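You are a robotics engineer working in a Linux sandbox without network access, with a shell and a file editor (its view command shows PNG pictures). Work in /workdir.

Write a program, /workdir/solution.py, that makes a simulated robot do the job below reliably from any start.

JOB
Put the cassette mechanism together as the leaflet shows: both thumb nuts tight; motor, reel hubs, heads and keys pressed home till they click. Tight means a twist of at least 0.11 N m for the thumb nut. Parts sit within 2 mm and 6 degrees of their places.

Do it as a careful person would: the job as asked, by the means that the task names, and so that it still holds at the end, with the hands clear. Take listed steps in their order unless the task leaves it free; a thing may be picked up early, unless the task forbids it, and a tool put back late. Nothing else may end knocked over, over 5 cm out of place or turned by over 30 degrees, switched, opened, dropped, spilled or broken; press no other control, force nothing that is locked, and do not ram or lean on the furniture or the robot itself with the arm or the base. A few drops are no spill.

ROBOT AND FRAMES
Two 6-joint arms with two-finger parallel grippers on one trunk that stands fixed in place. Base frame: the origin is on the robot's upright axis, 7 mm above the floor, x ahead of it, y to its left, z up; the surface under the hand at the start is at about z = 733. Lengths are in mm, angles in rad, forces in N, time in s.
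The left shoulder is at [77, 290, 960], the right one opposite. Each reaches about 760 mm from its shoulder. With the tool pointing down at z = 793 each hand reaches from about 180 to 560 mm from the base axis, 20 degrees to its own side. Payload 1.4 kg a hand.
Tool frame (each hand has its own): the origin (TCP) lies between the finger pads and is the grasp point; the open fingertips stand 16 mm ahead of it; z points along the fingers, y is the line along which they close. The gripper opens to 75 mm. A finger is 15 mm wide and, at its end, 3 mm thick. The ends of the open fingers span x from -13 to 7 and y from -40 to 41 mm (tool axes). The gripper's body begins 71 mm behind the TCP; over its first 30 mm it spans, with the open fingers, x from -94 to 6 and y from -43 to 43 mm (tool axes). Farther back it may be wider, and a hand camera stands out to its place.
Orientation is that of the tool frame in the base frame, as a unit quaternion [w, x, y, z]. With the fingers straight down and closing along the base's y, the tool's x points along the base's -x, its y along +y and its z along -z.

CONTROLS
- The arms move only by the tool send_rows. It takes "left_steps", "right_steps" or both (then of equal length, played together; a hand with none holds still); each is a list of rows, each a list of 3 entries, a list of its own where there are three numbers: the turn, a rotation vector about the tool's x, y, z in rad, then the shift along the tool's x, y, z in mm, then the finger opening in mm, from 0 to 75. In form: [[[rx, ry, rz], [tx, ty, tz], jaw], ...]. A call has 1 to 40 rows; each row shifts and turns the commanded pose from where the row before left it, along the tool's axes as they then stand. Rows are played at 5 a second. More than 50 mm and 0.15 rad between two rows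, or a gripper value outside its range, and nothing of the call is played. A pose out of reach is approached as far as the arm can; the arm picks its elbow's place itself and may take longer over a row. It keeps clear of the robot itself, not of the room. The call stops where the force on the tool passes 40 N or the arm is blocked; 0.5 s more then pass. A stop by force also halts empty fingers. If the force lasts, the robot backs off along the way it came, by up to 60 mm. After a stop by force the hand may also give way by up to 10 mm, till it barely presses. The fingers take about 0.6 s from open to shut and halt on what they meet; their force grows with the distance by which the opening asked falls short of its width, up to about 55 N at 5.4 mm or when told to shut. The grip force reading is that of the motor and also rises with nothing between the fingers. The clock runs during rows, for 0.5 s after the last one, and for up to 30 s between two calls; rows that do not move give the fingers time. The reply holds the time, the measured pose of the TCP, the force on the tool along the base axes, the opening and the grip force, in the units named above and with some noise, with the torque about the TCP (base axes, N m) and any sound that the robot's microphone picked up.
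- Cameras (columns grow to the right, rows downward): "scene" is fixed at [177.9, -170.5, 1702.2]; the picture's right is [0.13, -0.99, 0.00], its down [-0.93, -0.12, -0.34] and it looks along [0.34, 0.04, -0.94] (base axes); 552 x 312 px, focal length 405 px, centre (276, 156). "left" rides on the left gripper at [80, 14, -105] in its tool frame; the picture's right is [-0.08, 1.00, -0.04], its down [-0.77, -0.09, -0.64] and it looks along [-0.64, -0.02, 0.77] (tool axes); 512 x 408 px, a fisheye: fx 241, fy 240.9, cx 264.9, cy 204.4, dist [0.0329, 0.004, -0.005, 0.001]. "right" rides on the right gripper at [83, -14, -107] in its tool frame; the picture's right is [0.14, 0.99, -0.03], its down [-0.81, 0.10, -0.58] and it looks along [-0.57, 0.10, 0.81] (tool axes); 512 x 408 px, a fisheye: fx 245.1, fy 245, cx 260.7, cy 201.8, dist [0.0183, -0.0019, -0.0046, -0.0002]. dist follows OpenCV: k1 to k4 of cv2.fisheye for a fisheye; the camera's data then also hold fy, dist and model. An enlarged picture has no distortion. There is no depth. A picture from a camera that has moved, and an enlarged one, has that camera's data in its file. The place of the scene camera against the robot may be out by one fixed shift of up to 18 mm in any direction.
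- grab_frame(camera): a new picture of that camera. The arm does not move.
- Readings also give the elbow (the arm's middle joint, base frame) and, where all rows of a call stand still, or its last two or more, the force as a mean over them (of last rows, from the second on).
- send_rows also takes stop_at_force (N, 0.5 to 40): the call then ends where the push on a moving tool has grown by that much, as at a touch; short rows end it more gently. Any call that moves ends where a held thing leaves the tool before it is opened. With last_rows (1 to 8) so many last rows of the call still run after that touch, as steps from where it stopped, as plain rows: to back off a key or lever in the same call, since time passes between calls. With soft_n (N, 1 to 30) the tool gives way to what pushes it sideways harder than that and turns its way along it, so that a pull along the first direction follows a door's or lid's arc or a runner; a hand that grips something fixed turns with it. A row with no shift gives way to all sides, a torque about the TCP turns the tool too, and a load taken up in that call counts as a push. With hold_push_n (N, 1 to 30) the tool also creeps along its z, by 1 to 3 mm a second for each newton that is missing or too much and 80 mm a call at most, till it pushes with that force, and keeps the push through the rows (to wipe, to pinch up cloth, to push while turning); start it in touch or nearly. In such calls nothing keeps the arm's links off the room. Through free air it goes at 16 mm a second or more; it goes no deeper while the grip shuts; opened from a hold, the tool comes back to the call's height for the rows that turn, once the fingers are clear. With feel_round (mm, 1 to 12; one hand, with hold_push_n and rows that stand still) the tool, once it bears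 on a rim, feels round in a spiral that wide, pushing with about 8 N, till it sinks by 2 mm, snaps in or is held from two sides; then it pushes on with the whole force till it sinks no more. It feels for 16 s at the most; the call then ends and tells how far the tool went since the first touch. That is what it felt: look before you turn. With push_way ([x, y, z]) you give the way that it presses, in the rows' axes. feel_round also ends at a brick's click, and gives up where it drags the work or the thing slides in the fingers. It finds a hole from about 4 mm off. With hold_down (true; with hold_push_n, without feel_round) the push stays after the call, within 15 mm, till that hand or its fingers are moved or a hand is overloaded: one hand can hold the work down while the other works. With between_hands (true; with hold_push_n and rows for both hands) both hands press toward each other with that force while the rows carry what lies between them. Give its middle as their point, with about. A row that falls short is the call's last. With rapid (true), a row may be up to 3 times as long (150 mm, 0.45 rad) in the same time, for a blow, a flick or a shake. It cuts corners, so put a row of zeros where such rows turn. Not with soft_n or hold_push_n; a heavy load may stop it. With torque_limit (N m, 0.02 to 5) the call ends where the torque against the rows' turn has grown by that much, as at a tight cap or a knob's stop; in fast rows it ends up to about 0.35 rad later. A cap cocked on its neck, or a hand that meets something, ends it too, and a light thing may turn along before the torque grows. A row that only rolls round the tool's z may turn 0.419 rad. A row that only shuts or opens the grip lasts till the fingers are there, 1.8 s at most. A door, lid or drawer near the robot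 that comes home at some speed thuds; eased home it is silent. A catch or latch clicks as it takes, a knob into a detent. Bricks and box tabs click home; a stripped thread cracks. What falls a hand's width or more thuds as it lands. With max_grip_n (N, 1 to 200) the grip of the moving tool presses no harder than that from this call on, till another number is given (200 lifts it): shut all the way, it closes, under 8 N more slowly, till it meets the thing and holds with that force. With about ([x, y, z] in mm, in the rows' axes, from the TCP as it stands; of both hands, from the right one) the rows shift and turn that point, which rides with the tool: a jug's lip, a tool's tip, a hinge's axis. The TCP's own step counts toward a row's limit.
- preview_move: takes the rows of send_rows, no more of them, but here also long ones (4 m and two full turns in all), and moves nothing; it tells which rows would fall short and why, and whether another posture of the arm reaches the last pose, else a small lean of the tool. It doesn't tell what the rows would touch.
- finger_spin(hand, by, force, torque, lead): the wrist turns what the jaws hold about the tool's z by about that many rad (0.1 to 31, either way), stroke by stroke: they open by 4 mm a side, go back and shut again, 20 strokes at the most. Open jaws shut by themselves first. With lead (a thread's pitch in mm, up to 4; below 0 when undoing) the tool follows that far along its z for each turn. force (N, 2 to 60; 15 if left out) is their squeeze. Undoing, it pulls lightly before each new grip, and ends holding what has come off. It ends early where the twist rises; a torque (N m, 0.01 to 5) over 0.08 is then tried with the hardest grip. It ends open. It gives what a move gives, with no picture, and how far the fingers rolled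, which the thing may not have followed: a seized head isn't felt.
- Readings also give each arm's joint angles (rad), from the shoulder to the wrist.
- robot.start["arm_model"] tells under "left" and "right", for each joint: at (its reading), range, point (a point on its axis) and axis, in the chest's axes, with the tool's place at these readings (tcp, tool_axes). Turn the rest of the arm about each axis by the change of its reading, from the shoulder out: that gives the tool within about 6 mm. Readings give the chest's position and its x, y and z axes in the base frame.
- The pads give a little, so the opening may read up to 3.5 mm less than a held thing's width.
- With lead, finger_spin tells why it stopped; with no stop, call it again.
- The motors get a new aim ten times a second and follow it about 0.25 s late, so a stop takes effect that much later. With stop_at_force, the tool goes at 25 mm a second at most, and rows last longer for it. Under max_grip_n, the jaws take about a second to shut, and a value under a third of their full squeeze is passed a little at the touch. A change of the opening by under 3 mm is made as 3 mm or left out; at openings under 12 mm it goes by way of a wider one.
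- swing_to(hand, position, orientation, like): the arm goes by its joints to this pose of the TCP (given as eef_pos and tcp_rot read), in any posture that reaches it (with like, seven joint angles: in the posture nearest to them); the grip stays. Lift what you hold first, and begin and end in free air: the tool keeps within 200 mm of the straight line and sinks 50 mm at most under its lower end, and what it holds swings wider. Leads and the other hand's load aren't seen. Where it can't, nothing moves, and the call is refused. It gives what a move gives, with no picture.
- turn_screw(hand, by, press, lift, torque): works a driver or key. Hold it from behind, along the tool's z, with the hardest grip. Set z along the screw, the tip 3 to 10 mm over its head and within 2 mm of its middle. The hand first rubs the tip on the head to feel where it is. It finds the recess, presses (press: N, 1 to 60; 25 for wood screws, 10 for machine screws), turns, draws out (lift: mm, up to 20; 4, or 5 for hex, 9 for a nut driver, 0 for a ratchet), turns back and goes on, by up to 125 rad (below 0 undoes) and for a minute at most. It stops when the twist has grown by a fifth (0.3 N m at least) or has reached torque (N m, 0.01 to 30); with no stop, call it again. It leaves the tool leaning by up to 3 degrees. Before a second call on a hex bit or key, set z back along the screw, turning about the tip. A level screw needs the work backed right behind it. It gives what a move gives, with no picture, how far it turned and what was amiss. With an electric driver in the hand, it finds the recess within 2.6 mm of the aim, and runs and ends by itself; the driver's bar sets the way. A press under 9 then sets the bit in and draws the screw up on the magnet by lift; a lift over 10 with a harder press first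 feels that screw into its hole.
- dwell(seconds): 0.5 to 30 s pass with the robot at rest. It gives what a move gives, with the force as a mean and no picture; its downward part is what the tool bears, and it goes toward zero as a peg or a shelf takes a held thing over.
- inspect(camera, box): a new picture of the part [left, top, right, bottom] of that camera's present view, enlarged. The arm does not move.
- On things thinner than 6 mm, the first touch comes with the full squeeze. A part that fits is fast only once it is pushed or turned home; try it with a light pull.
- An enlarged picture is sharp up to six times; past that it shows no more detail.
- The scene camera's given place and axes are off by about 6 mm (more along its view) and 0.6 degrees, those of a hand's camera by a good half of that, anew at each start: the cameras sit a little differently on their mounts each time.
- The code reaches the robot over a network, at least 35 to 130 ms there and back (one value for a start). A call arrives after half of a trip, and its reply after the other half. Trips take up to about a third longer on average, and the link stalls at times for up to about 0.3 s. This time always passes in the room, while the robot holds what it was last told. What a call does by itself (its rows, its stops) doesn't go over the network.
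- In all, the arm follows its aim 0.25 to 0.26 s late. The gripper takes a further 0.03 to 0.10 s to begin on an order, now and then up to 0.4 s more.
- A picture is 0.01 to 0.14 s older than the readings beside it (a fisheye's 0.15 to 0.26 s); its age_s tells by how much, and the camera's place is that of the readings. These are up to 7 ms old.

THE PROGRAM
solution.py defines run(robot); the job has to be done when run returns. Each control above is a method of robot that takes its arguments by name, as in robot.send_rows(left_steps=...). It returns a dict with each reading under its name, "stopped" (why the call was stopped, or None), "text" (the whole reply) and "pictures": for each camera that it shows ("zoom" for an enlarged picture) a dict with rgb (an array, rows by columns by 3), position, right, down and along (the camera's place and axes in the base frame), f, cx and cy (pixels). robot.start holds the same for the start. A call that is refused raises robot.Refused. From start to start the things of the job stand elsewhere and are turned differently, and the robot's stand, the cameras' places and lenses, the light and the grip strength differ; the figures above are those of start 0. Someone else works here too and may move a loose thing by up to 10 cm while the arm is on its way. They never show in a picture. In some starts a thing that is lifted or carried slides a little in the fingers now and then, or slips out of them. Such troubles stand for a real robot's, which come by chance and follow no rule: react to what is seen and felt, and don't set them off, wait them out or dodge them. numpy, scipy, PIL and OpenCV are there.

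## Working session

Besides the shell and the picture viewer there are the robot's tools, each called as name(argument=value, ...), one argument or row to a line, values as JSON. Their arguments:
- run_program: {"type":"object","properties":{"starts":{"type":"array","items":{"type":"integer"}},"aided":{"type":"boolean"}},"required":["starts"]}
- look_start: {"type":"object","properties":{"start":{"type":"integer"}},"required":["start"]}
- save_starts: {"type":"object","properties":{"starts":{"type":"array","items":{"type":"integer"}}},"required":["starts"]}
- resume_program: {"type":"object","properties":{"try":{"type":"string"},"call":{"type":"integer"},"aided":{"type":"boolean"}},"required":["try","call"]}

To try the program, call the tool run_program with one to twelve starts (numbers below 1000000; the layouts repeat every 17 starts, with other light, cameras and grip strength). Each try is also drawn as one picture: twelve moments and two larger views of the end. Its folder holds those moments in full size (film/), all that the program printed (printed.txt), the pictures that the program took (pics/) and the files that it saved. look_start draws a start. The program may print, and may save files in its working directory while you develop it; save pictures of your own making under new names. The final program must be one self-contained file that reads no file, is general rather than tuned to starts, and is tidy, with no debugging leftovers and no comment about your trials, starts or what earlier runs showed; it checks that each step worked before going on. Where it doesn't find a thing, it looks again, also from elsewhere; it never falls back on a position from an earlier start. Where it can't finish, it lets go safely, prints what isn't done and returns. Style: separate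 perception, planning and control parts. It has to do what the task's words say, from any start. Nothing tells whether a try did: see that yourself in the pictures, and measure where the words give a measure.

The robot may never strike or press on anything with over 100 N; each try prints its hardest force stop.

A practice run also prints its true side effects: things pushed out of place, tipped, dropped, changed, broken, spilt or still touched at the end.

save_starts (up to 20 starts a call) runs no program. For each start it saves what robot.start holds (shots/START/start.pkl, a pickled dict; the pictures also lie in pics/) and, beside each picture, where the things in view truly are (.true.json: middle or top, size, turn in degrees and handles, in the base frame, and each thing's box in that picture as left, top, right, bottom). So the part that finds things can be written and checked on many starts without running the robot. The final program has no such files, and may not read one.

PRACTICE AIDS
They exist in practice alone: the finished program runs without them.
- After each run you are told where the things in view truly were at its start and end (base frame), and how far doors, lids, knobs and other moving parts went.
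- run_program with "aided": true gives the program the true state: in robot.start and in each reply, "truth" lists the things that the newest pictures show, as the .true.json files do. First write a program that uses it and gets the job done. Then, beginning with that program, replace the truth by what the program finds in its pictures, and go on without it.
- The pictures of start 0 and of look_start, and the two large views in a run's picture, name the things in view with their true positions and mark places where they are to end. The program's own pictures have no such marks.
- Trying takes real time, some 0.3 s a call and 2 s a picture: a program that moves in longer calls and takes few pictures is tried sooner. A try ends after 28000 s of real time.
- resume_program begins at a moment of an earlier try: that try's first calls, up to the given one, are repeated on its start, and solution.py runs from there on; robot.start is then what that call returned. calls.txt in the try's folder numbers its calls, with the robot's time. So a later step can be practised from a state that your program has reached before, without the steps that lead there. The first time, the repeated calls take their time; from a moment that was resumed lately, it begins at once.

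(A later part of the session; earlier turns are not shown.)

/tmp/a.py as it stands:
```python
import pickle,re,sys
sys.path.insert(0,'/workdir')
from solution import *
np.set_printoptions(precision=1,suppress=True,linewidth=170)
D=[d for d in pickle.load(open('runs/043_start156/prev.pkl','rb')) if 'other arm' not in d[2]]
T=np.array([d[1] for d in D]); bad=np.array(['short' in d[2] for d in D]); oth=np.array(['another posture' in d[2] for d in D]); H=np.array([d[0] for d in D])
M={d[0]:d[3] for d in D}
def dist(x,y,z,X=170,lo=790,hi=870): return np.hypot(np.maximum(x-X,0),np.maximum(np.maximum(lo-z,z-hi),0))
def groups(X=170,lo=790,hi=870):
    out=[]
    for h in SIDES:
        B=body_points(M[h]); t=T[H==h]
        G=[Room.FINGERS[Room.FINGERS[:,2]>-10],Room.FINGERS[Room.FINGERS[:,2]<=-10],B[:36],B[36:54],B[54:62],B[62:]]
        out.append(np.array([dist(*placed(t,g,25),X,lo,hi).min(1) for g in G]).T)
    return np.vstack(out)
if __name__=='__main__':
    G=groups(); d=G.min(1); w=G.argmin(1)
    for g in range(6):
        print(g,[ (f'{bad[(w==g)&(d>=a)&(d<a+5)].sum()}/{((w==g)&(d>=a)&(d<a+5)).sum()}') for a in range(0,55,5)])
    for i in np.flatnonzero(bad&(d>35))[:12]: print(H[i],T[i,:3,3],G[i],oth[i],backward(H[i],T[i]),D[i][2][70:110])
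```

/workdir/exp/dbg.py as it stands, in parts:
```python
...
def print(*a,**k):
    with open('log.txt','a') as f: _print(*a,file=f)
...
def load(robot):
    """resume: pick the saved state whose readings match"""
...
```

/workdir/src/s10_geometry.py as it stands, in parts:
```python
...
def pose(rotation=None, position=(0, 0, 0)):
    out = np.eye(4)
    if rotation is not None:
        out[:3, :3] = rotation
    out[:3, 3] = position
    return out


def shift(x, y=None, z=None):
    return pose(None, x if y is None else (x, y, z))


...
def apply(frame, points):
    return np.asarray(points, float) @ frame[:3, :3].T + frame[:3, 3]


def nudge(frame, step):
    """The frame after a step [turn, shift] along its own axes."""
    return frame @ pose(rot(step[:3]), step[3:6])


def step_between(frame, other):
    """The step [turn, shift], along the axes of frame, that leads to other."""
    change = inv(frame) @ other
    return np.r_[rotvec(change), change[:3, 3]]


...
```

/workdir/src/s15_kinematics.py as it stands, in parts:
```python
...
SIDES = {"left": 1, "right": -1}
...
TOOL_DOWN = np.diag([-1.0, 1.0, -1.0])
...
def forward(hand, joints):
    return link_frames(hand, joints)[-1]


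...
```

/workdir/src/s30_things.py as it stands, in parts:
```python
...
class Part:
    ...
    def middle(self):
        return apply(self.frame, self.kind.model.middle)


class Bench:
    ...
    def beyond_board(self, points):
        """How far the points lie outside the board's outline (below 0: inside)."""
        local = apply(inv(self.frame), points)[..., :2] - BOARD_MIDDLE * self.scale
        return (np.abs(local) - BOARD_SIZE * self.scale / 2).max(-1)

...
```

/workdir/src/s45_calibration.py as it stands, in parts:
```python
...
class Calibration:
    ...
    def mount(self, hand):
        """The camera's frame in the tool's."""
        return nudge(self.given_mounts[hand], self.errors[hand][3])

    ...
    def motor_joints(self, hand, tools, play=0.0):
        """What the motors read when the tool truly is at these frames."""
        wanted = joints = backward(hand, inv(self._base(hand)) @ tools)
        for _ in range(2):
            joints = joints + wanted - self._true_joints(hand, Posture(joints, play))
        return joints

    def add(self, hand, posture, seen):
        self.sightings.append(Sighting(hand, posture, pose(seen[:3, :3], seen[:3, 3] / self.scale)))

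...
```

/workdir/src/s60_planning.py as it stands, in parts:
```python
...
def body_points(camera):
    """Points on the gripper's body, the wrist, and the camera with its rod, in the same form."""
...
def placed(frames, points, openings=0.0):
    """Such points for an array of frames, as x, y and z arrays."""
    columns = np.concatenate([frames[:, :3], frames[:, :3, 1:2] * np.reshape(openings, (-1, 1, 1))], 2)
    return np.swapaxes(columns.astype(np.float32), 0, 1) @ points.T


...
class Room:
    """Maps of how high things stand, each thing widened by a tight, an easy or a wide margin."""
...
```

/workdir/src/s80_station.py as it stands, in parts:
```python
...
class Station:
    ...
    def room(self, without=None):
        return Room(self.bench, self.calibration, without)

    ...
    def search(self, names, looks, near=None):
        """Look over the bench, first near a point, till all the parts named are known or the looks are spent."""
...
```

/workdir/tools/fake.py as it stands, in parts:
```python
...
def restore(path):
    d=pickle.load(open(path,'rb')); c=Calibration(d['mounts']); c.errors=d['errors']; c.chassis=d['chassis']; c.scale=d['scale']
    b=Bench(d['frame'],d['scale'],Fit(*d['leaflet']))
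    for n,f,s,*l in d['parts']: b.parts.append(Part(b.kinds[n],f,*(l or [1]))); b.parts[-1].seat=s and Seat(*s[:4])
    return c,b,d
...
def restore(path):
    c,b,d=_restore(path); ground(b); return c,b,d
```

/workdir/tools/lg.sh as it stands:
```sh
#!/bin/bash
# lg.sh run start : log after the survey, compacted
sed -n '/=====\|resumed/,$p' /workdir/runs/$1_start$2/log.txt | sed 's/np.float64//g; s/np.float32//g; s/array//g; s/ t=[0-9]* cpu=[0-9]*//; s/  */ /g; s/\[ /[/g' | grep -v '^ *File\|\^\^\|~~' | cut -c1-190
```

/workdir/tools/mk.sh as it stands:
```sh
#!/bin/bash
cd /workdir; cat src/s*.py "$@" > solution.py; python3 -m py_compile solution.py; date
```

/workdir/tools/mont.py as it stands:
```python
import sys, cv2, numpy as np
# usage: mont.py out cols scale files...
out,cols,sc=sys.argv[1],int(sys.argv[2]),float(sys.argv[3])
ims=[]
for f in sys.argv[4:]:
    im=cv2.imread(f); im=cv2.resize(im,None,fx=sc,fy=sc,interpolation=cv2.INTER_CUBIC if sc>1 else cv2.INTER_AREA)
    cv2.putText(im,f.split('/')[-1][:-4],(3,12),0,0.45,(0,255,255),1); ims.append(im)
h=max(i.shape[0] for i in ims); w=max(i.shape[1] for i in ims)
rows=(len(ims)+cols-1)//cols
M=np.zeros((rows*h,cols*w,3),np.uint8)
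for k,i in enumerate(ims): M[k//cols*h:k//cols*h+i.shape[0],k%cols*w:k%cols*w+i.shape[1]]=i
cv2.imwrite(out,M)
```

View /tmp/m.png

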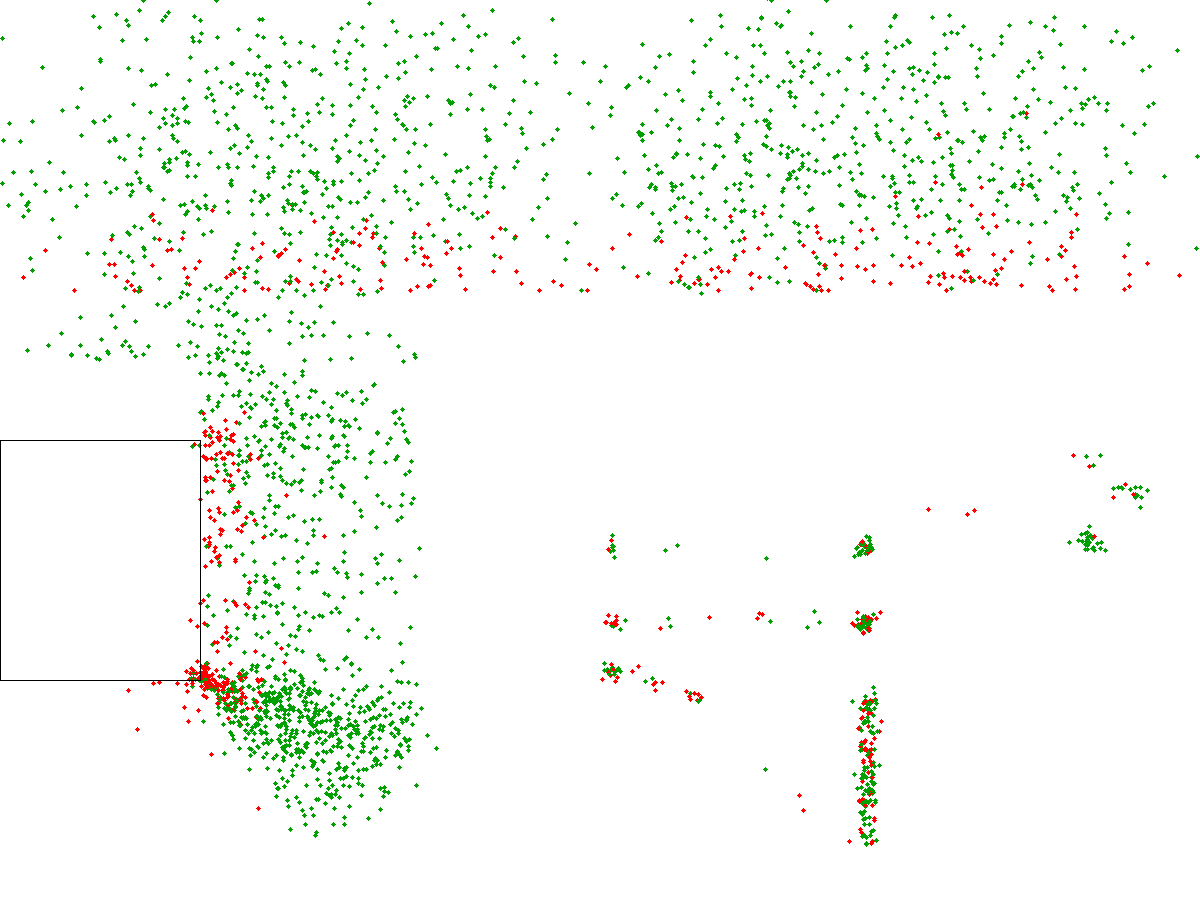

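```bash
cd /workdir && cat > /tmp/b.py <<'EOF'
from a import *
S={'left':pose(TOOL_DOWN,(311,118,957)),'right':pose(TOOL_DOWN,(309,-125,957))}
import itertools
PT={}
for h in SIDES:
    t=T[H==h]; PT[h]=np.array([[nudge(S[h],s*step_between(S[h],x)) for s in (1,.96,.92,.88,.84,.8,.72,.64)] for x in t])
def pts(op):
    out=[[] for _ in range(6)]
    for h in SIDES:
        B=body_points(M[h]); G=[Room.FINGERS[Room.FINGERS[:,2]>-10],Room.FINGERS[Room.FINGERS[:,2]<=-10],B[:36],B[36:54],B[54:62],B[62:]]
        for k,g in enumerate(G): out[k].append(placed(PT[h].reshape(-1,4,4),g,op).reshape(3,len(PT[h]),8,-1))
    return [np.concatenate(o,1) for o in out]
for op in (25,75):
  P=pts(op)
  for n in (1,8):
    res=[]
    for X,lo,hi in itertools.product((160,170),(780,790,800,810),(830,850,870)):
        G=np.array([dist(*p[:,:,:n],X,lo,hi).min((1,2)) for p in P]).T; m=np.array([10,10,10,10,0,0.])
        for it in range(3):
            for g in range(6):
                sc=[]
                for v in np.arange(-1,45,1.):
                    mm=m.copy(); mm[g]=v; sc.append((((G<mm).any(1)!=bad).sum(),v))
                m[g]=min(sc)[1]
        res.append((int(min(sc)[0]),X,lo,hi,tuple(m.astype(int).tolist())))
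    print(op,n,sorted(res)[:4])
EOF
python3 /tmp/b.py
```

```text
25 1 [(102, 160, 810, 830, (27, 27, 20, -1, -1, 40)), (102, 170, 800, 830, (7, 16, 9, -1, -1, 24)), (103, 160, 800, 830, (16, 23, 19, -1, -1, 33)), (105, 170, 790, 850, (4, 9, 9, -1, 1, 19))]
25 8 [(97, 160, 810, 830, (20, 25, 20, -1, 6, -1)), (99, 160, 800, 850, (17, 19, 19, -1, 5, -1)), (100, 170, 810, 830, (13, 16, 10, -1, 1, -1)), (101, 160, 810, 850, (20, 25, 20, -1, 5, -1))]
75 1 [(51, 160, 790, 850, (2, 2, 13, -1, 5, 26)), (54, 160, 790, 830, (2, 4, 13, -1, -1, 39)), (64, 160, 790, 870, (2, 2, 13, -1, -1, -1)), (65, 160, 800, 830, (6, 4, 19, -1, -1, 33))]
75 8 [(46, 160, 790, 850, (3, 2, 13, -1, 5, -1)), (51, 160, 790, 830, (3, 3, 13, -1, 6, -1)), (54, 160, 800, 830, (5, 4, 19, -1, 6, -1)), (55, 160, 800, 850, (5, 5, 16, -1, 5, -1))]
```

```bash
cd /workdir && sed -i 's/for op in (25,75)/for op in (75,)/; s/itertools.product((160,170),(780,790,800,810),(830,850,870))/itertools.product((140,145,150,155),(760,770,780,790,800),(830,840,850,860))/; s/m=np.array(\[10,10,10,10,0,0.\])/m=np.zeros(6)+163-X/; s/sorted(res)\[:4\]/sorted(res)[:6]/' /tmp/b.py && python3 /tmp/b.py
```

```text
75 1 [(49, 155, 790, 840, (5, 10, 18, -1, 16, 28)), (51, 140, 800, 840, (24, 23, 36, -1, 30, -1)), (51, 150, 790, 840, (10, 14, 23, -1, 21, 30)), (51, 155, 790, 850, (8, 7, 18, -1, 16, 26)), (52, 150, 800, 840, (14, 14, 27, -1, 18, 35)), (53, 145, 800, 840, (18, 18, 31, -1, 25, 40))]
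75 8 [(46, 150, 800, 840, (14, 14, 23, -1, 2, -1)), (47, 140, 800, 840, (23, 23, 33, -1, 12, -1)), (47, 155, 790, 840, (6, 10, 18, -1, 1, -1)), (48, 145, 800, 840, (18, 18, 28, -1, 7, -1)), (48, 155, 790, 850, (6, 7, 18, -1, 1, -1)), (48, 155, 800, 840, (9, 9, 20, -1, 1, -1))]
```

```bash
cd /workdir && cat tools/fake.py | head -40; ls runs/042_start156/st | tail -9; sed -n '849,852p' runs/042_start156/calls.txt | cut -c1-400
```

```text
exec(open('/workdir/tools/load.py').read())
def restore(path):
    d=pickle.load(open(path,'rb')); c=Calibration(d['mounts']); c.errors=d['errors']; c.chassis=d['chassis']; c.scale=d['scale']
    b=Bench(d['frame'],d['scale'],Fit(*d['leaflet']))
    for n,f,s,*l in d['parts']: b.parts.append(Part(b.kinds[n],f,*(l or [1]))); b.parts[-1].seat=s and Seat(*s[:4])
    return c,b,d
def mkview(d):
    v=View(dict(rgb=cv2.imdecode(d['png'],1),f=d['f'],cx=d['cx'],cy=d['cy']),d['frame']); v.tool=d['tool']; v.width=d['width']
    v.screens=[(finger_model(d['width']),d['tool'],.8),(palm_model(d['width']),d['tool'],0)]; return v
def tname(n): return {'motor':'drive motor'}.get(n,n+' cap'*('key' in n))
def istrue(truth,name,frame,mid):
    for t in truth.get(tname(name),[]):
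        if np.linalg.norm(mid-t['centre'])<13 and abs(np.arccos(np.clip(frame[2,2],-1,1))/DEG-t['tilt'])<15: return mid-t['centre']
def ground(b):
    for p in b.parts:
        if not p.seat:
            h=min(p.kind.foot(p.frame)-b.floors(p.middle,p.kind.model.radius),key=abs)
            p.frame=shift(0,0,-h)@p.frame
_restore=restore
def restore(path):
    c,b,d=_restore(path); ground(b); return c,b,d
0849_plan.pkl
0849_seat12.pkl
0855_plan.pkl
0867_plan.pkl
0873_plan.pkl
0877_plan.pkl
0882_plan.pkl
0889_plan.pkl
0894_plan.pkl
849 1737.3 s inspect
850 1766.0 s send_rows
851 1768.0 s send_rows
852 1768.8 s send_rows
```

```bash
cd /workdir && tools/mk.sh && cat > /tmp/c.py <<'EOF'
exec(open('/workdir/tools/fake.py').read())
np.set_printoptions(precision=1,suppress=True,linewidth=170)
c,b,d=restore('runs/042_start156/st/0849_plan.pkl')
p=[p for p in b.parts if 'roller' in p.kind.name][0]; room=Room(b,c,p); print(p.middle,b.table_top,b.board_top,b.beyond_board(p.middle[None]),p.frame)
def dist(x,y,z,X=150,lo=795,hi=842): return np.hypot(np.maximum(x-X,0),np.maximum(np.maximum(lo-z,z-hi),0))
for h,e,w in [('right',(33,2,31),16),('left',(-3,-4,33),13),('right',(0,-3,33),13),('right',(-43,-10,32),14),('left',(37,8,34),15),('right',(34,19,28),16),('left',(-19,-14,28),13),('left',(-107,-22,-39),11)]:
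    R=Rotation.from_euler('ZXY',e,True).as_matrix()@TOOL_DOWN; T=pose(R,p.middle-15*R[:,2])
    B=room.bodies[h]; G=[Room.FINGERS[Room.FINGERS[:,2]>-10],Room.FINGERS[Room.FINGERS[:,2]<=-10],B[:36],B[36:54],B[54:62],B[62:]]
    print(h,e,'cam',apply(T@c.mount(h),(0,0,0)))
    for up in (0,25,45,65):
        q=c.motor_joints(h,shift(0,0,up)@T); t=forward(h,q)[None]
        print('   ',up,np.array([dist(*placed(t,g,w+8.5)).min() for g in G]),np.array([dist(*placed(t,g,75)).min() for g in G[:2]]),(q*100).round())
EOF
python3 /tmp/c.py
```

```text
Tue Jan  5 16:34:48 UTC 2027
[ 178.2 -141.6  737.9] 731.4173478171768 739.7756566628282 [15.9] [[   0.    -0.1   -1.   183.3]
 [   0.    -1.     0.1 -142. ]
 [  -1.    -0.     0.   737.9]
 [   0.     0.     0.     1. ]]
right (33, 2, 31) cam [ 178.6 -162.1  883.1]
    0 [34.3 28.1 39.  98.  49.8 62.4] [26.5 14.5] [ 76.  82. 194.  94. -16.  12.]
    25 [ 20.1  22.3  39.4 105.   74.   81.6] [7.  8.6] [ 76.  75. 194. 101. -16.  12.]
    45 [ 12.1  22.5  46.1 114.3  93.3  97.1] [0.  8.7] [ 76.  69. 194. 107. -16.  12.]
    65 [ 11.8  22.6  59.  126.  112.5 112.9] [0.  8.9] [ 76.  64. 193. 113. -16.  12.]
left (-3, -4, 33) cam [ 173.7 -116.2  880.1]
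    0 [ 37.3  36.4  60.3 110.9  42.5  52.7] [33.6 33. ] [-106.  141.   64.  134.   54.  -88.]
    25 [ 23.5  29.   60.9 118.9  67.3  73.3] [20.1 27.1] [-106.  136.   64.  138.   54.  -88.]
    45 [ 14.3  29.2  66.4 128.5  87.2  90.1] [12.3 27.3] [-106.  133.   63.  143.   54.  -88.]
    65 [ 14.4  29.4  76.  140.2 107.1 107.1] [12.5 27.6] [-106.  130.   60.  148.   54.  -88.]
right (0, -3, 33) cam [ 172.4 -146.3  884.4]
    0 [ 42.8  42.6  69.3 117.9  49.8  60.1] [42.2 42.1] [ 56.  80. 203.  86. -29.  49.]
    25 [ 28.5  34.8  69.5 124.8  74.1  80.3] [28.  34.8] [ 56.  72. 204.  93. -29.  49.]
    45 [ 19.1  34.9  72.  133.5  93.7  96.3] [19.  34.8] [ 56.  66. 204. 100. -29.  49.]
    65 [ 18.9  35.   79.6 144.3 113.4 113. ] [18.9 35. ] [ 56.  60. 203. 106. -29.  49.]
right (-43, -10, 32) cam [ 181.1 -126.3  883.7]
    0 [32.9 27.1 37.  94.5 51.2 61.3] [21.1  9. ] [ 34.  67. 233.  59. -44. 103.]
    25 [ 19.4  22.2  37.8 101.7  75.2  78.8] [2.1 4.8] [ 34.  57. 234.  68. -44. 103.]
    45 [ 11.5  22.4  45.9 111.2  94.8  92.8] [0.  4.9] [ 34.  49. 233.  76. -44. 103.]
    65 [ 11.5  22.5  59.7 123.1 114.4 108. ] [0. 5.] [ 34.  42. 232.  84. -44. 103.]
left (37, 8, 34) cam [ 178.5 -147.5  882.3]
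    0 [30.3 24.6 36.4 95.7 51.5 56.1] [22.6  9.7] [-102.  103.  144.   71.   63. -166.]
    25 [ 15.8  19.   37.  102.4  76.3  74.5] [1.3 4. ] [-102.   97.  145.   76.   63. -166.]
    45 [  7.6  19.2  44.7 111.6  95.9  89.2] [0.  4.3] [-102.   93.  144.   81.   63. -165.]
    65 [  7.9  19.5  58.5 123.3 115.6 105. ] [0.  4.5] [-102.   89.  143.   87.   63. -165.]
right (34, 19, 28) cam [ 195.8 -200.7  871. ]
    0 [ 33.3  31.2  49.  113.3  48.1  68.2] [17.8 15.8] [ 64.  79. 200.  87. -35. -13.]
    25 [ 20.4  26.   51.1 121.   67.4  82.3] [ 4.7 13. ] [ 64.  72. 201.  94. -35. -13.]
    45 [ 12.5  26.2  59.7 130.3  83.6  96.7] [ 0.  13.1] [ 64.  66. 200. 100. -35. -13.]
    65 [ 12.7  26.3  72.9 141.8 101.1 112.8] [ 0. 15.] [ 64.  60. 200. 107. -35. -13.]
left (-19, -14, 28) cam [176.9 -89.1 872.5]
    0 [ 32.   29.1  46.6 106.8  32.9  49.8] [20.2 18. ] [-108.  141.   61.  131.   52.  -61.]
    25 [ 19.1  23.7  49.2 115.8  56.4  68.6] [ 7.5 14.8] [-108.  136.   61.  136.   52.  -60.]
    45 [ 11.1  23.9  58.6 126.1  75.8  85.9] [ 2.2 15. ] [-108.  133.   59.  141.   52.  -60.]
    65 [ 11.4  24.2  72.4 138.5  95.5 103.7] [ 2.4 16.3] [-108.  131.   55.  147.   52.  -60.]
left (-107, -22, -39) cam [246.  -17.7 768.2]
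    0 [19.7 16.4 23.2 71.5 84.9 94.3] [0. 0.] [-110.   84.  169.   22.   73.   52.]
    25 [13.7 18.4 24.5 86.9 80.8 94.6] [0. 0.] [-110.   78.  168.   29.   73.   52.]
    45 [ 10.6  18.6  31.7 101.9  80.7  95.4] [0. 0.] [-110.   74.  167.   35.   73.   52.]
    65 [ 10.8  19.4  47.  118.4  81.   96.5] [0. 0.] [-110.   70.  165.   41.   73.   52.]
```

```bash
cd /workdir && python3 - <<'EOF'
import json,glob,pickle,re
import numpy as np
rows=set()
for s in range(37):
    for f in glob.glob(f'shots/{s}/**/*.true.json',recursive=True):
        d=json.load(open(f)); d=d if isinstance(d,list) else d.get('things',d)
        for t in d:
            c=t.get('centre')
            if c and c[0]<225: rows.add((s%17,t['name'],s,int(c[0]),int(c[1]),t.get('tilt')))
for f in glob.glob('runs/0[34]*/st/*survey.pkl'):
    s=int(re.search(r'start(\d+)',f)[1]); d=pickle.load(open(f,'rb'))
    for n,L in d['truth'].items():
        for t in L:
            c=t['centre']
            if c[0]<225: rows.add((s%17,n,s,int(c[0]),int(c[1]),t.get('tilt')))
import itertools
for k,g in itertools.groupby(sorted(rows),key=lambda r:r[:2]): print(k,[r[2:] for r in g])
EOF
```

```text
(3, 'erase head') [(3, 197, -488, 90), (20, 197, -488, 90), (37, 197, -488, 90), (54, 197, -488, 90), (71, 197, -488, 90), (156, 197, -488, 90)]
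(3, 'pinch roller') [(3, 178, -142, 90), (20, 178, -142, 90), (37, 178, -142, 90), (54, 178, -142, 90), (71, 178, -142, 90), (156, 178, -142, 90)]
(3, 'play head') [(3, 214, -190, 90), (20, 214, -190, 90), (37, 214, -190, 90), (54, 214, -190, 90), (71, 214, -190, 90), (156, 214, -190, 90)]
(3, 'record key cap') [(3, 207, -408, 0), (20, 207, -408, 0), (37, 207, -408, 0), (54, 207, -408, 0), (71, 207, -408, 0), (156, 207, -408, 0)]
(3, 'reel hub') [(37, 114, -460, 0), (54, 114, -460, 0), (71, 114, -460, 0), (156, 114, -460, 0)]
(9, 'drive motor') [(9, 184, 320, 0), (26, 184, 320, 0), (43, 184, 320, 0), (60, 184, 320, 0)]
(9, 'reel gear') [(9, 174, 424, 0), (26, 174, 424, 0), (43, 174, 424, 0), (60, 174, 424, 0)]
(11, 'cam gear') [(11, 205, 10, 0), (28, 205, 10, 0), (79, 205, 10, 0)]
(11, 'thumb nut') [(11, 215, -174, 0), (28, 215, -174, 0), (79, 215, -174, 0)]
(13, 'pinch roller') [(13, 201, -356, 0), (30, 201, -356, 0), (64, 201, -356, 0)]
(14, 'thumb nut') [(14, 205, -227, 0), (31, 205, -227, 0), (65, 205, -227, 0)]
```

```bash
cd /workdir && grep -n "^def seats" -A26 src/s30*.py; cat > tools/gentle.py <<'EOF'
import glob,re,sys
n=0
for f in sorted(glob.glob('/workdir/runs/0[3-9]*/log.txt')):
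    if f.split('/')[3][:3]<sys.argv[1]: continue
    L=open(f).read().split('\n'); step=''; tilt=''
    for i,l in enumerate(L):
        if '=====' in l: step=l.split('===== ')[-1]
        if 'PLAN' in l: tilt=(re.findall(r"'tilt', (-?\d+)",l)or[''])[0]
        if 'wiggle 10' in l:
            n+=1
            if 'snap' in L[i-1]: continue
            before=[m for m in L[i-5:i] if 'OFF' in m][-1:]
            out=[]
            for m in L[i+1:i+30]:
                if 'snap' in m: out.append('SNAP'); break
                if 'OFF' in m: out.append(re.sub(r'\s+',' ',m.split('OFF')[1]))
                if 'desc' in m: out.append('UP'+re.sub(r'\s+',' ',m.split('desc')[1][:18])); break
                if 'fingers' in m: out.append('LETGO'); break
                if 'trying' in m: out.append(m[:70]); break
            if out!=['SNAP']: print(f.split('/')[3],step,tilt,re.sub(r'\s+',' ',before[0].split('OFF')[1]) if before else '','->',*out)
print(n)
EOF
python3 tools/gentle.py 034 | cut -c1-230
```

```text
212:def seats(key_order, scale):
213-    """The places of all parts, in the leaflet's order."""
214-    rows = [("reel gear", at, 0, 27.3, 1.9) for at in SPINDLES]
215-    rows += [("idler gear", IDLER_PIN, 0, 13.6, 1.9), ("cam gear", CAM_PIN, 0, 13.6, 1.9),
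216-             ("motor", MOTOR_RING, 0, 7, 1.2), ("flywheel", FLYWHEEL_PIN, 0, 13.6, 1.9),
217-             ("deck plate", (0, 0), 14.75, 25.9, 1.5)]
218-    rows += [("thumb nut", at, 16.75, 25.9, 1.9) for at in POSTS]
219-    rows += [("reel hub", at, 17, 27.3, 1.5) for at in SPINDLES]
220-    rows += [(name, at, 8.1, 14.1, 1.2) for name, at in zip(("erase head", "play head"), HEAD_SLOTS)]
221-    rows += [("pinch roller", ROLLER_PIN, 8.1, 20.3, 1.9)]
222-    rows += [(name, at, 3.75, 11.45, 1.4) for name, at in zip(key_order, KEY_STEMS)][::-1]
223-    return [Seat(name, np.r_[at, foot] * scale, (entry - foot) * scale, slack)
224-            for name, at, foot, entry, slack in rows]
225-
226-
227-# A finger's sections in the tool's frame: z, x of the back edge, and y of the inner and outer faces.
228-FINGER = np.array([[15.2, -7.2, -0.08, 3.0], [-11.3, -29.1, 0.72, 7.73], [-38.8, -54.7, 2.6, 19.24]])
229-FINGER_FRONT = 6.5
230-
231-
232-def finger_model(opening):
233-    solids = []
234-    for side in (1, -1):
235-        rings = [(np.array([[FINGER_FRONT, inner], [FINGER_FRONT, outer - 0.6], [FINGER_FRONT - 0.6, outer],
236-                            [back, outer], [back, inner]]) + (0, opening / 2))[::side] * (1, side)
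237-                 for _, back, inner, outer in FINGER]
238-        solids += [loft(rings[k + 1], FINGER[k + 1, 0], FINGER[k, 0], "black", rings[k], "smooth") for k in (0, 1)]
036_start64 11 erase head -37  [ 0.48 -0.3 5.2 ] [-0.1 -3.3 -0.6] ->  [ 0.11 -0.22 4.75] [ 0.2 -2.8 -1.3] UP [ 0.5 -0.2 0.6] 
036_start64 12 play head -37  [-1.02 0.75 5.71] [ 0.3 0.8 -0.1] ->  [-0.91 0.7 5.73] [-0.4 0.5 -0.3] UP [ 0.9 0.7 -0. ] 
036_start64 12 play head -37  [0.44 0.06 4.81] [ 0.2 -0.1 -0.1] ->  [ 0.95 -0.07 1.72] [ 0.6 -1.1 -0. ] LETGO
036_start65 11 erase head -38  [0.04 0.39 6.34] [-0.9 0.3 -0.3] ->  [0.24 0.22 6.34] [-1.5 0.2 -2.4] UP [ 0.3 -0.3 0.8] 
036_start68 12 play head -38  [ 0.34 -0.48 5.66] [-0.3 -0. -0.8] ->  [0.48 0.25 5.66] [ 0.1 -0.7 -1. ] UP [-2.4 0.1 -1.6] 
036_start68 12 play head -38  [0.01 0.88 5.64] [0.2 0.3 2.4] ->  [0.4 0.84 5.66] [0.8 0.1 3. ] UP [-0. -0.3 0.2] 
036_start68 12 play head -38  [-0.86 -0.15 5.74] [-0.2 0.6 -0. ] ->  [ 0.63 -0.48 8.15] [-1.4 1.1 -0.9] UP [-0.3 0.5 0.3] 
036_start71 11 erase head -38  [0.39 0.66 4.96] [-0.2 0. 2. ] ->  [0.63 0.43 4.77] [-0.9 -0.9 0.4] UP [ 0.1 0.1 -0.1] 
036_start71 11 erase head -38  [0.75 0.23 5.13] [1. 0.1 0.3] ->  [0.74 0.16 4.82] [ 0.4 -2.7 -1.9] UP [-1.8 0.2 -0.3] 
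036_start71 11 erase head -38  [-0.2 0.22 4.67] [ 1.2 -0.1 -0.8] ->  [0.55 0.11 1.77] [ 0.8 -3.8 -1.9] SNAP
036_start71 12 play head -38  [ 1.13 -0.03 5.03] [ 0.4 -0.1 -0.4] ->  [ 1.51 -0.06 3.05] [1.3 0.7 0.1] SNAP
037_start69 11 erase head -37  [ 0.69 -0.26 5.4 ] [-0.4 -0.5 -0.4] ->  [ 0.31 -0.24 5.06] [-0.1 -0.1 -0.8] UP [-0.2 -0.7 0.1] 
037_start69 11 erase head -37  [0.55 0.18 5.26] [-0.5 2.5 -4.8] ->  [-0.97 0.54 4.87] [ 0.1 0.5 -9.6] UP [0.4 1.1 0.3] Fz 
037_start69 12 play head -37  [-0.33 1.49 5.7 ] [ 0.4 1.2 -0.7] ->  [0.56 1.39 5.73] [ 0.5 1.7 -1.3] UP [ 0.3 0.5 -0.1] 
037_start69 12 play head -37  [-0.5 0.82 5.61] [ 0.2 0.1 -0.5] ->  [-0.3 -0.27 5.49] [-0.2 0.4 -0.7] UP [0.4 0.3 0.2] Fz 
037_start69 12 play head -37  [-1.54 0.91 5.88] [-0.3 0.3 -3.3] ->  [-1.08 0.83 5.85] [-0.1 0.6 -3.4] UP [0.4 0.2 0.1] Fz 
037_start69 12 play head -37  [1. 0.08 4.83] [ 0.1 -2.8 0. ] ->  [0.83 0. 1.9 ] [ 0.3 -0.1 0.3] LETGO
037_start69 15 wind key -31  [0.02 0.01 7.54] [ 1. -0.5 -0.2] ->  [0.04 0.17 7.2 ] [ 1. -1.1 -0.1] UP [-4.3 -0. 2.5] 
037_start69 15 wind key -31  [0.11 0.07 8. ] [ 0.9 -0.4 -0.2] ->  [0.07 0.11 7.05] [ 1.1 -0.1 0.2] UP [-4. -1. 2.8] 
037_start69 15 wind key -31  [-0.3 -0.09 7.23] [-0.3 0.5 -0.5] ->  [-0.34 -0.03 6.83] [-0.9 1. -1.1] UP [ 1.4 0.6 -0.2] 
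037_start69 15 wind key -31  [0.02 0.01 7.75] [ 1.2 -0.2 -0.4] ->  [0.07 0.1 7.68] [ 2.1 0.1 -0.1] UP [-1.4 0.4 -0.5] 
037_start69 15 wind key -31  [-0.04 0.31 7.63] [-0.1 0.5 -0. ] ->  [-0.27 0.41 7.88] [-0.8 0.7 -0.9] wind key: the wind key didn't find its seat; trying again
037_start76 15 play key 30  [ 2.42 -0.62 7.63] [-0.2 -0.4 -0. ] ->  [ 2.2 -1.14 7.83] [-1.2 -0.5 -0.6] UP [ 0.3 -0.5 0. ] 
037_start78 11 erase head -38  [-0.51 0.32 5.8 ] [-0.3 2.9 -1.7] ->  [-0.41 0.13 5.85] [-0. 3.4 -2.2] UP [-1.5 0.5 0. ] 
037_start78 11 erase head -38  [ 0.53 -0.13 4.73] [ 0.7 -2.1 2.6] ->  [-0.27 -0.03 1.7 ] [ 0.9 -2. 2.1] LETGO
037_start78 12 play head 53  [-1. 1.43 9.12] [-0.2 -2.4 -0. ] ->  [1.25 1.95 7.22] [ 0.9 -2. 0. ] UP [-0.8 -0.8 1.1] 
037_start79 11 erase head -37  [-0.01 -0.23 4.65] [-1. -2.7 -0. ] ->  [ 0.38 -0.15 2.26] [ 0.4 -4.3 -0.9] SNAP
037_start79 12 play head -38  [-0.75 0.16 5.37] [ 0.4 -0.3 -3. ] ->  [-0.31 0.03 5.6 ] [ 0.4 2.3 -2.9] UP [ 0.3 -0. -0.2] 
037_start79 12 play head -38  [ 0.86 -0.02 4.83] [-0. -1.5 0.3] ->  [0.67 0.02 4.67] [-0.3 -1.2 0.1] UP [ 0.2 -0.3 -0.5] 
037_start79 12 play head -38  [-1.1 0.63 5.53] [ 0.3 1.5 -0.4] ->  [-0.71 0.87 5.56] [ 0.3 2.8 -1.3] UP [-0.5 0.4 -0.1] 
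037_start79 12 play head -38  [ 1.58 -0.1 5.37] [ 0.3 -1. 0.5] ->  [ 1.06 -0.1 4.95] [ 0.4 0.7 -0. ] UP [0.1 0. 0.8] Fz 
037_start80 11 erase head -37  [0.73 0.02 5.27] [ 0.2 0.3 -0.5] ->  [0.4 0.05 5.09] [ 0.3 0.5 -1.3] UP [-0.4 0.3 0.2] 
037_start80 11 erase head -37  [ 0.14 -0.03 5.15] [ 0.5 -0.7 0.6] ->  [-0.06 -0.1 5.06] [ 1.1 -0.4 0.7] UP [ 0.6 -0.1 -0.1] 
037_start80 11 erase head -37  [0.18 0.01 4.66] [ 0.3 -0.8 -0.4] ->  [-0.36 -0.08 2.03] [ 0.6 -2.1 -0.6] SNAP
039_start101 11 erase head -37  [1.3 0.03 6.1 ] [0.3 0.4 0.2] ->  [1.4 1.62 6.12] [0.1 0.8 0.1] UP [-0.2 -0.1 0.2] 
039_start101 11 erase head -37  [ 0.6 -0.08 5.62] [ 0.2 0.3 -0.2] ->  [ 0.57 -0.11 5.04] [ 0.5 4.8 -0.4] UP [-1.9 0.3 -0.7] 
039_start101 11 erase head -37  [-1.16 -0.16 5.77] [0.3 0.7 0.3] ->  [-5.72 1.42 0.65] [0.5 1.1 0.4] UP [ 1.6 1. -2.6] 
041_start135 12 play head -38  [0. 0.04 5.77] [0.1 1.4 0.5] ->  [-0.23 0.01 5.73] [0.2 1.5 0.7] UP [ 0.1 0.2 -0.1] 
041_start152 12 play head -37  [-0.97 -0.33 6.18] [ 0.1 1.1 -0.2] ->  [-1.09 0.54 6.14] [ 0. 1.5 -0.2] UP [ 0.3 0.3 -0.6] 
041_start152 12 play head -37  [-2.07 -1.05 6.07] [ 2.8 -0.6 -0.5] ->  [-1.5 -0.3 6.02] [ 2.3 -1.1 -0.4] UP [-0.3 1.6 -0.4] 
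041_start152 12 play head -37  [-0.06 -0.75 6.04] [ 0.3 -0. -0.2] ->  [-0.64 0.61 5.99] [0.7 0.7 0. ] UP [-0.1 0.1 -0.7] 
041_start152 12 play head -37  [-2.28 0.02 6.09] [-0.3 -1.6 0.3] ->  [-2.95 1.06 6.21] [-0.5 -2.2 0.5] UP [ 0.6 -0.9 0.6] 
042_start153 11 erase head -37  [-1.24 0.21 5.25] [ 0.4 -0.6 -1.5] ->  [-1.09 -0.07 4.89] [-0.8 0.4 -2.2] UP [0. 0.7 0.8] Fz 
042_start154 11 erase head -37  [ 1.19 -0.14 5.29] [0.1 0.2 1.7] ->  [ 0.53 -0.16 4.7 ] [0.1 0.1 1.9] UP [-0.2 1.2 0.3] 
042_start154 15 wind key -30  [-0.07 0.24 7.42] [-0.3 -0.3 -0.4] ->  [-0.16 0.31 6.93] [ 0.2 -0.5 -0.1] UP [-3.5 -1.7 3. ] 
042_start154 15 wind key -30  [ 0.15 -0.22 6.72] [ 0.2 0.3 -0.5] ->  [ 0. -0.07 4.43] [ 1. -0.2 -0.5]  [-0.3 0.27 2.88] [ 1.4 -1. -0.1] LETGO
042_start154 16 play key 8  [-1.7 -0.01 7.52] [ 0.2 -0.1 0. ] ->  [1.01 0.07 8.5 ] [-0.1 1. 0.6] UP [ 0.9 1.1 -0.4] 
042_start156 11 erase head -38  [0.84 0.03 4.92] [0.6 0.4 0.1] ->  [ 0.43 -0.01 4.78] [0.7 0.4 0.1] UP [0.4 0.1 0.8] Fz 
042_start156 11 erase head -38  [ 1.41 -0.03 5.4 ] [ 0.6 -0.2 0.3] ->  [ 0.96 -0.03 5.26] [ 0.4 -0.4 0.3] UP [-0.4 0.3 0.4] 
042_start156 11 erase head -38  [-1.12 0.19 5.46] [0.1 0.1 0. ] ->  [-1.02 0.12 7.04] [0.8 0.3 0.1] UP [0.2 1.8 0.6] Fz 
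042_start156 11 erase head -38  [1.26 0.03 5.41] [-0.2 -0.3 -0.1] ->  [0.87 0.04 5.17] [-0.1 -1. -0.6] UP [-1. 0.2 -1. ] 
042_start156 12 play head -38  [ 1.17 -0.18 4.92] [ 0.2 -0.6 -0.4] ->  [ 1.81 -0.18 5.35] [ 0.3 -2.1 -0.4] UP [ 0.6 -0.4 -0.2] 
042_start156 12 play head -38  [ 1.13 -0.06 4.58] [ 0.3 -1.5 -0.4] ->  [ 1.05 -0.11 2.57] [ 1.2 -3.9 -0.8] SNAP
042_start157 14 stop key 22  [-1.39 0.85 7.61] [-0.5 -0.1 -0.1] -> UP [ 3. -0.4 1.5] 
042_start159 11 erase head -38  [ 0.19 -0.07 5.56] [-0. -2.8 -0. ] ->  [ 0.33 -0.1 5.69] [ 0.5 -2.6 -0.1] UP [ 0.4 -0.5 -0.9] 
042_start159 11 erase head -38  [0.3 0.12 5.17] [-0.3 0.8 -0.3] ->  [-0.32 -0.09 2.32] [-0.5 1.1 -1.2]  [-0.75 0.48 2.14] [-0.6 0.4 -0.5] LETGO
102
```

```bash
cd /workdir && ls runs/042_start154/ov | awk -F_ '$1>=826 && $1<=887' | tr '\n' ' '; python3 tools/mont.py /tmp/m.png 3 1 runs/042_start154/ov/{0844_held,0852_held,0853_seat,0857_held,0872_held,0881_held}.jpg; tools/lg.sh 037 69 | awk '/===== 15/,/===== 16/' | grep -v "desc\|push" | cut -c1-150 | tail -32
```

```text
0826_lying.jpg 0829_lying.jpg 0832_held.jpg 0835_held.jpg 0836_seat.jpg 0844_held.jpg 0845_seat.jpg 0852_held.jpg 0853_seat.jpg 0857_held.jpg 0858_seat.jpg 0860_held.jpg 0861_seat.jpg 0864_held.jpg 0865_seat.jpg 0872_held.jpg 0873_seat.jpg 0881_held.jpg 0882_seat.jpg 0886_lying.jpg 0887_seat.jpg #1009 wiggle 5 [0.6 -2.5 -1.1] F [-1.4 -1. 5.1]
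#1011 seat 0.83 ch [1.8 0.7 -0.9] OFF [0.02 0.01 7.75] [1.2 -0.2 -0.4]
#1012 wiggle 10 [0.5 -1. -0.7] F [2.3 0.6 5.8]
#1019 seat 0.82 ch [1.2 0.9 -0.1] OFF [0.07 0.1 7.68] [2.1 0.1 -0.1]
#1022 seat 0.82 ch [-1.2 -0.9 0.9] OFF [0.21 1.14 7.01] [0.3 0.1 0.3]
#1023 sink [0.5 -0.8 -0.2] F [-1.1 -2.1 6.4]
#1024 wiggle 5 [1.3 -2.7 -0.8] F [-1.7 0.1 4. ]
#1026 seat 0.81 ch [2.9 2. -1.5] OFF [-0.04 0.31 7.63] [-0.1 0.5 -0. ]
#1027 wiggle 10 [-0.1 -0.6 -0.8] F [0.8 -0.3 6.4]
#1034 seat 0.81 ch [2.6 1.8 -1.1] OFF [-0.27 0.41 7.88] [-0.8 0.7 -0.9]
wind key: the wind key didn't find its seat; trying again
#1039 sink [0.2 -0.1 -4.7] F [-2. 0.5 4.3]
#1041 fingers 24.2 -> 23.9 [-0.3 -0. -0.6]
#1044 spot [343. -362. 761.] wind key 0.77 up [0.01 -0. 1. ] None
#1044 PLAN wind key [342.3 -361.17 754.11] ('right', (18.8), (28.8), 'cost', (0.9), 'tilt', 0, None)
#1047 lying 0.79 [-0.2 -2. -0.9] [0. -0. -0.]
#1049 lying 0.85 [-0. 0. 0.1] [0. -0. -0.]
#1050 fingers 0 -> 17.9 [0.5 0.5 0. ]
#1050 nearness 0 grip 58.4
#1052 held 0.82 [-0.5 -0.1 -0.2] [0. 0. -0.]
#1056 seat 0.75 ch [-1.5 0.5 -0. ] OFF [0.48 -0.31 15.43] [0.2 -0.4 -0.2]
#1060 sink [0.6 0.6 -0.5] F [1.2 0.5 4.2]
#1061 wiggle 5 [-0.7 -2.3 -6. ] F [-1.4 -1.3 0.7]
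#1062 held 0.83 [0.4 -0.1 -0.5] [0. 0. 0.]
#1063 seat 0.72 ch [1.4 -0.1 -0.3] OFF [1.08 -0.29 2.32] [-0.6 -0.3 -0.3]
 #1065 REPLY None ['heard: snap']
#1068 fingers 24.4 -> 23.9 [0.2 0.3 0.2]
#1070 lying 0.84 [1.8 0.5 0.1] [0. 0. 0.]
#1071 seat 0.75 ch [1.2 -0.6 -0.2] OFF [0.59 -0.1 0.71] [0.3 -0.4 -0.3]
#1071 CHECK proud 0.06 fast True truth []
wind key: fitted
#1071 ===== 16 play key
```

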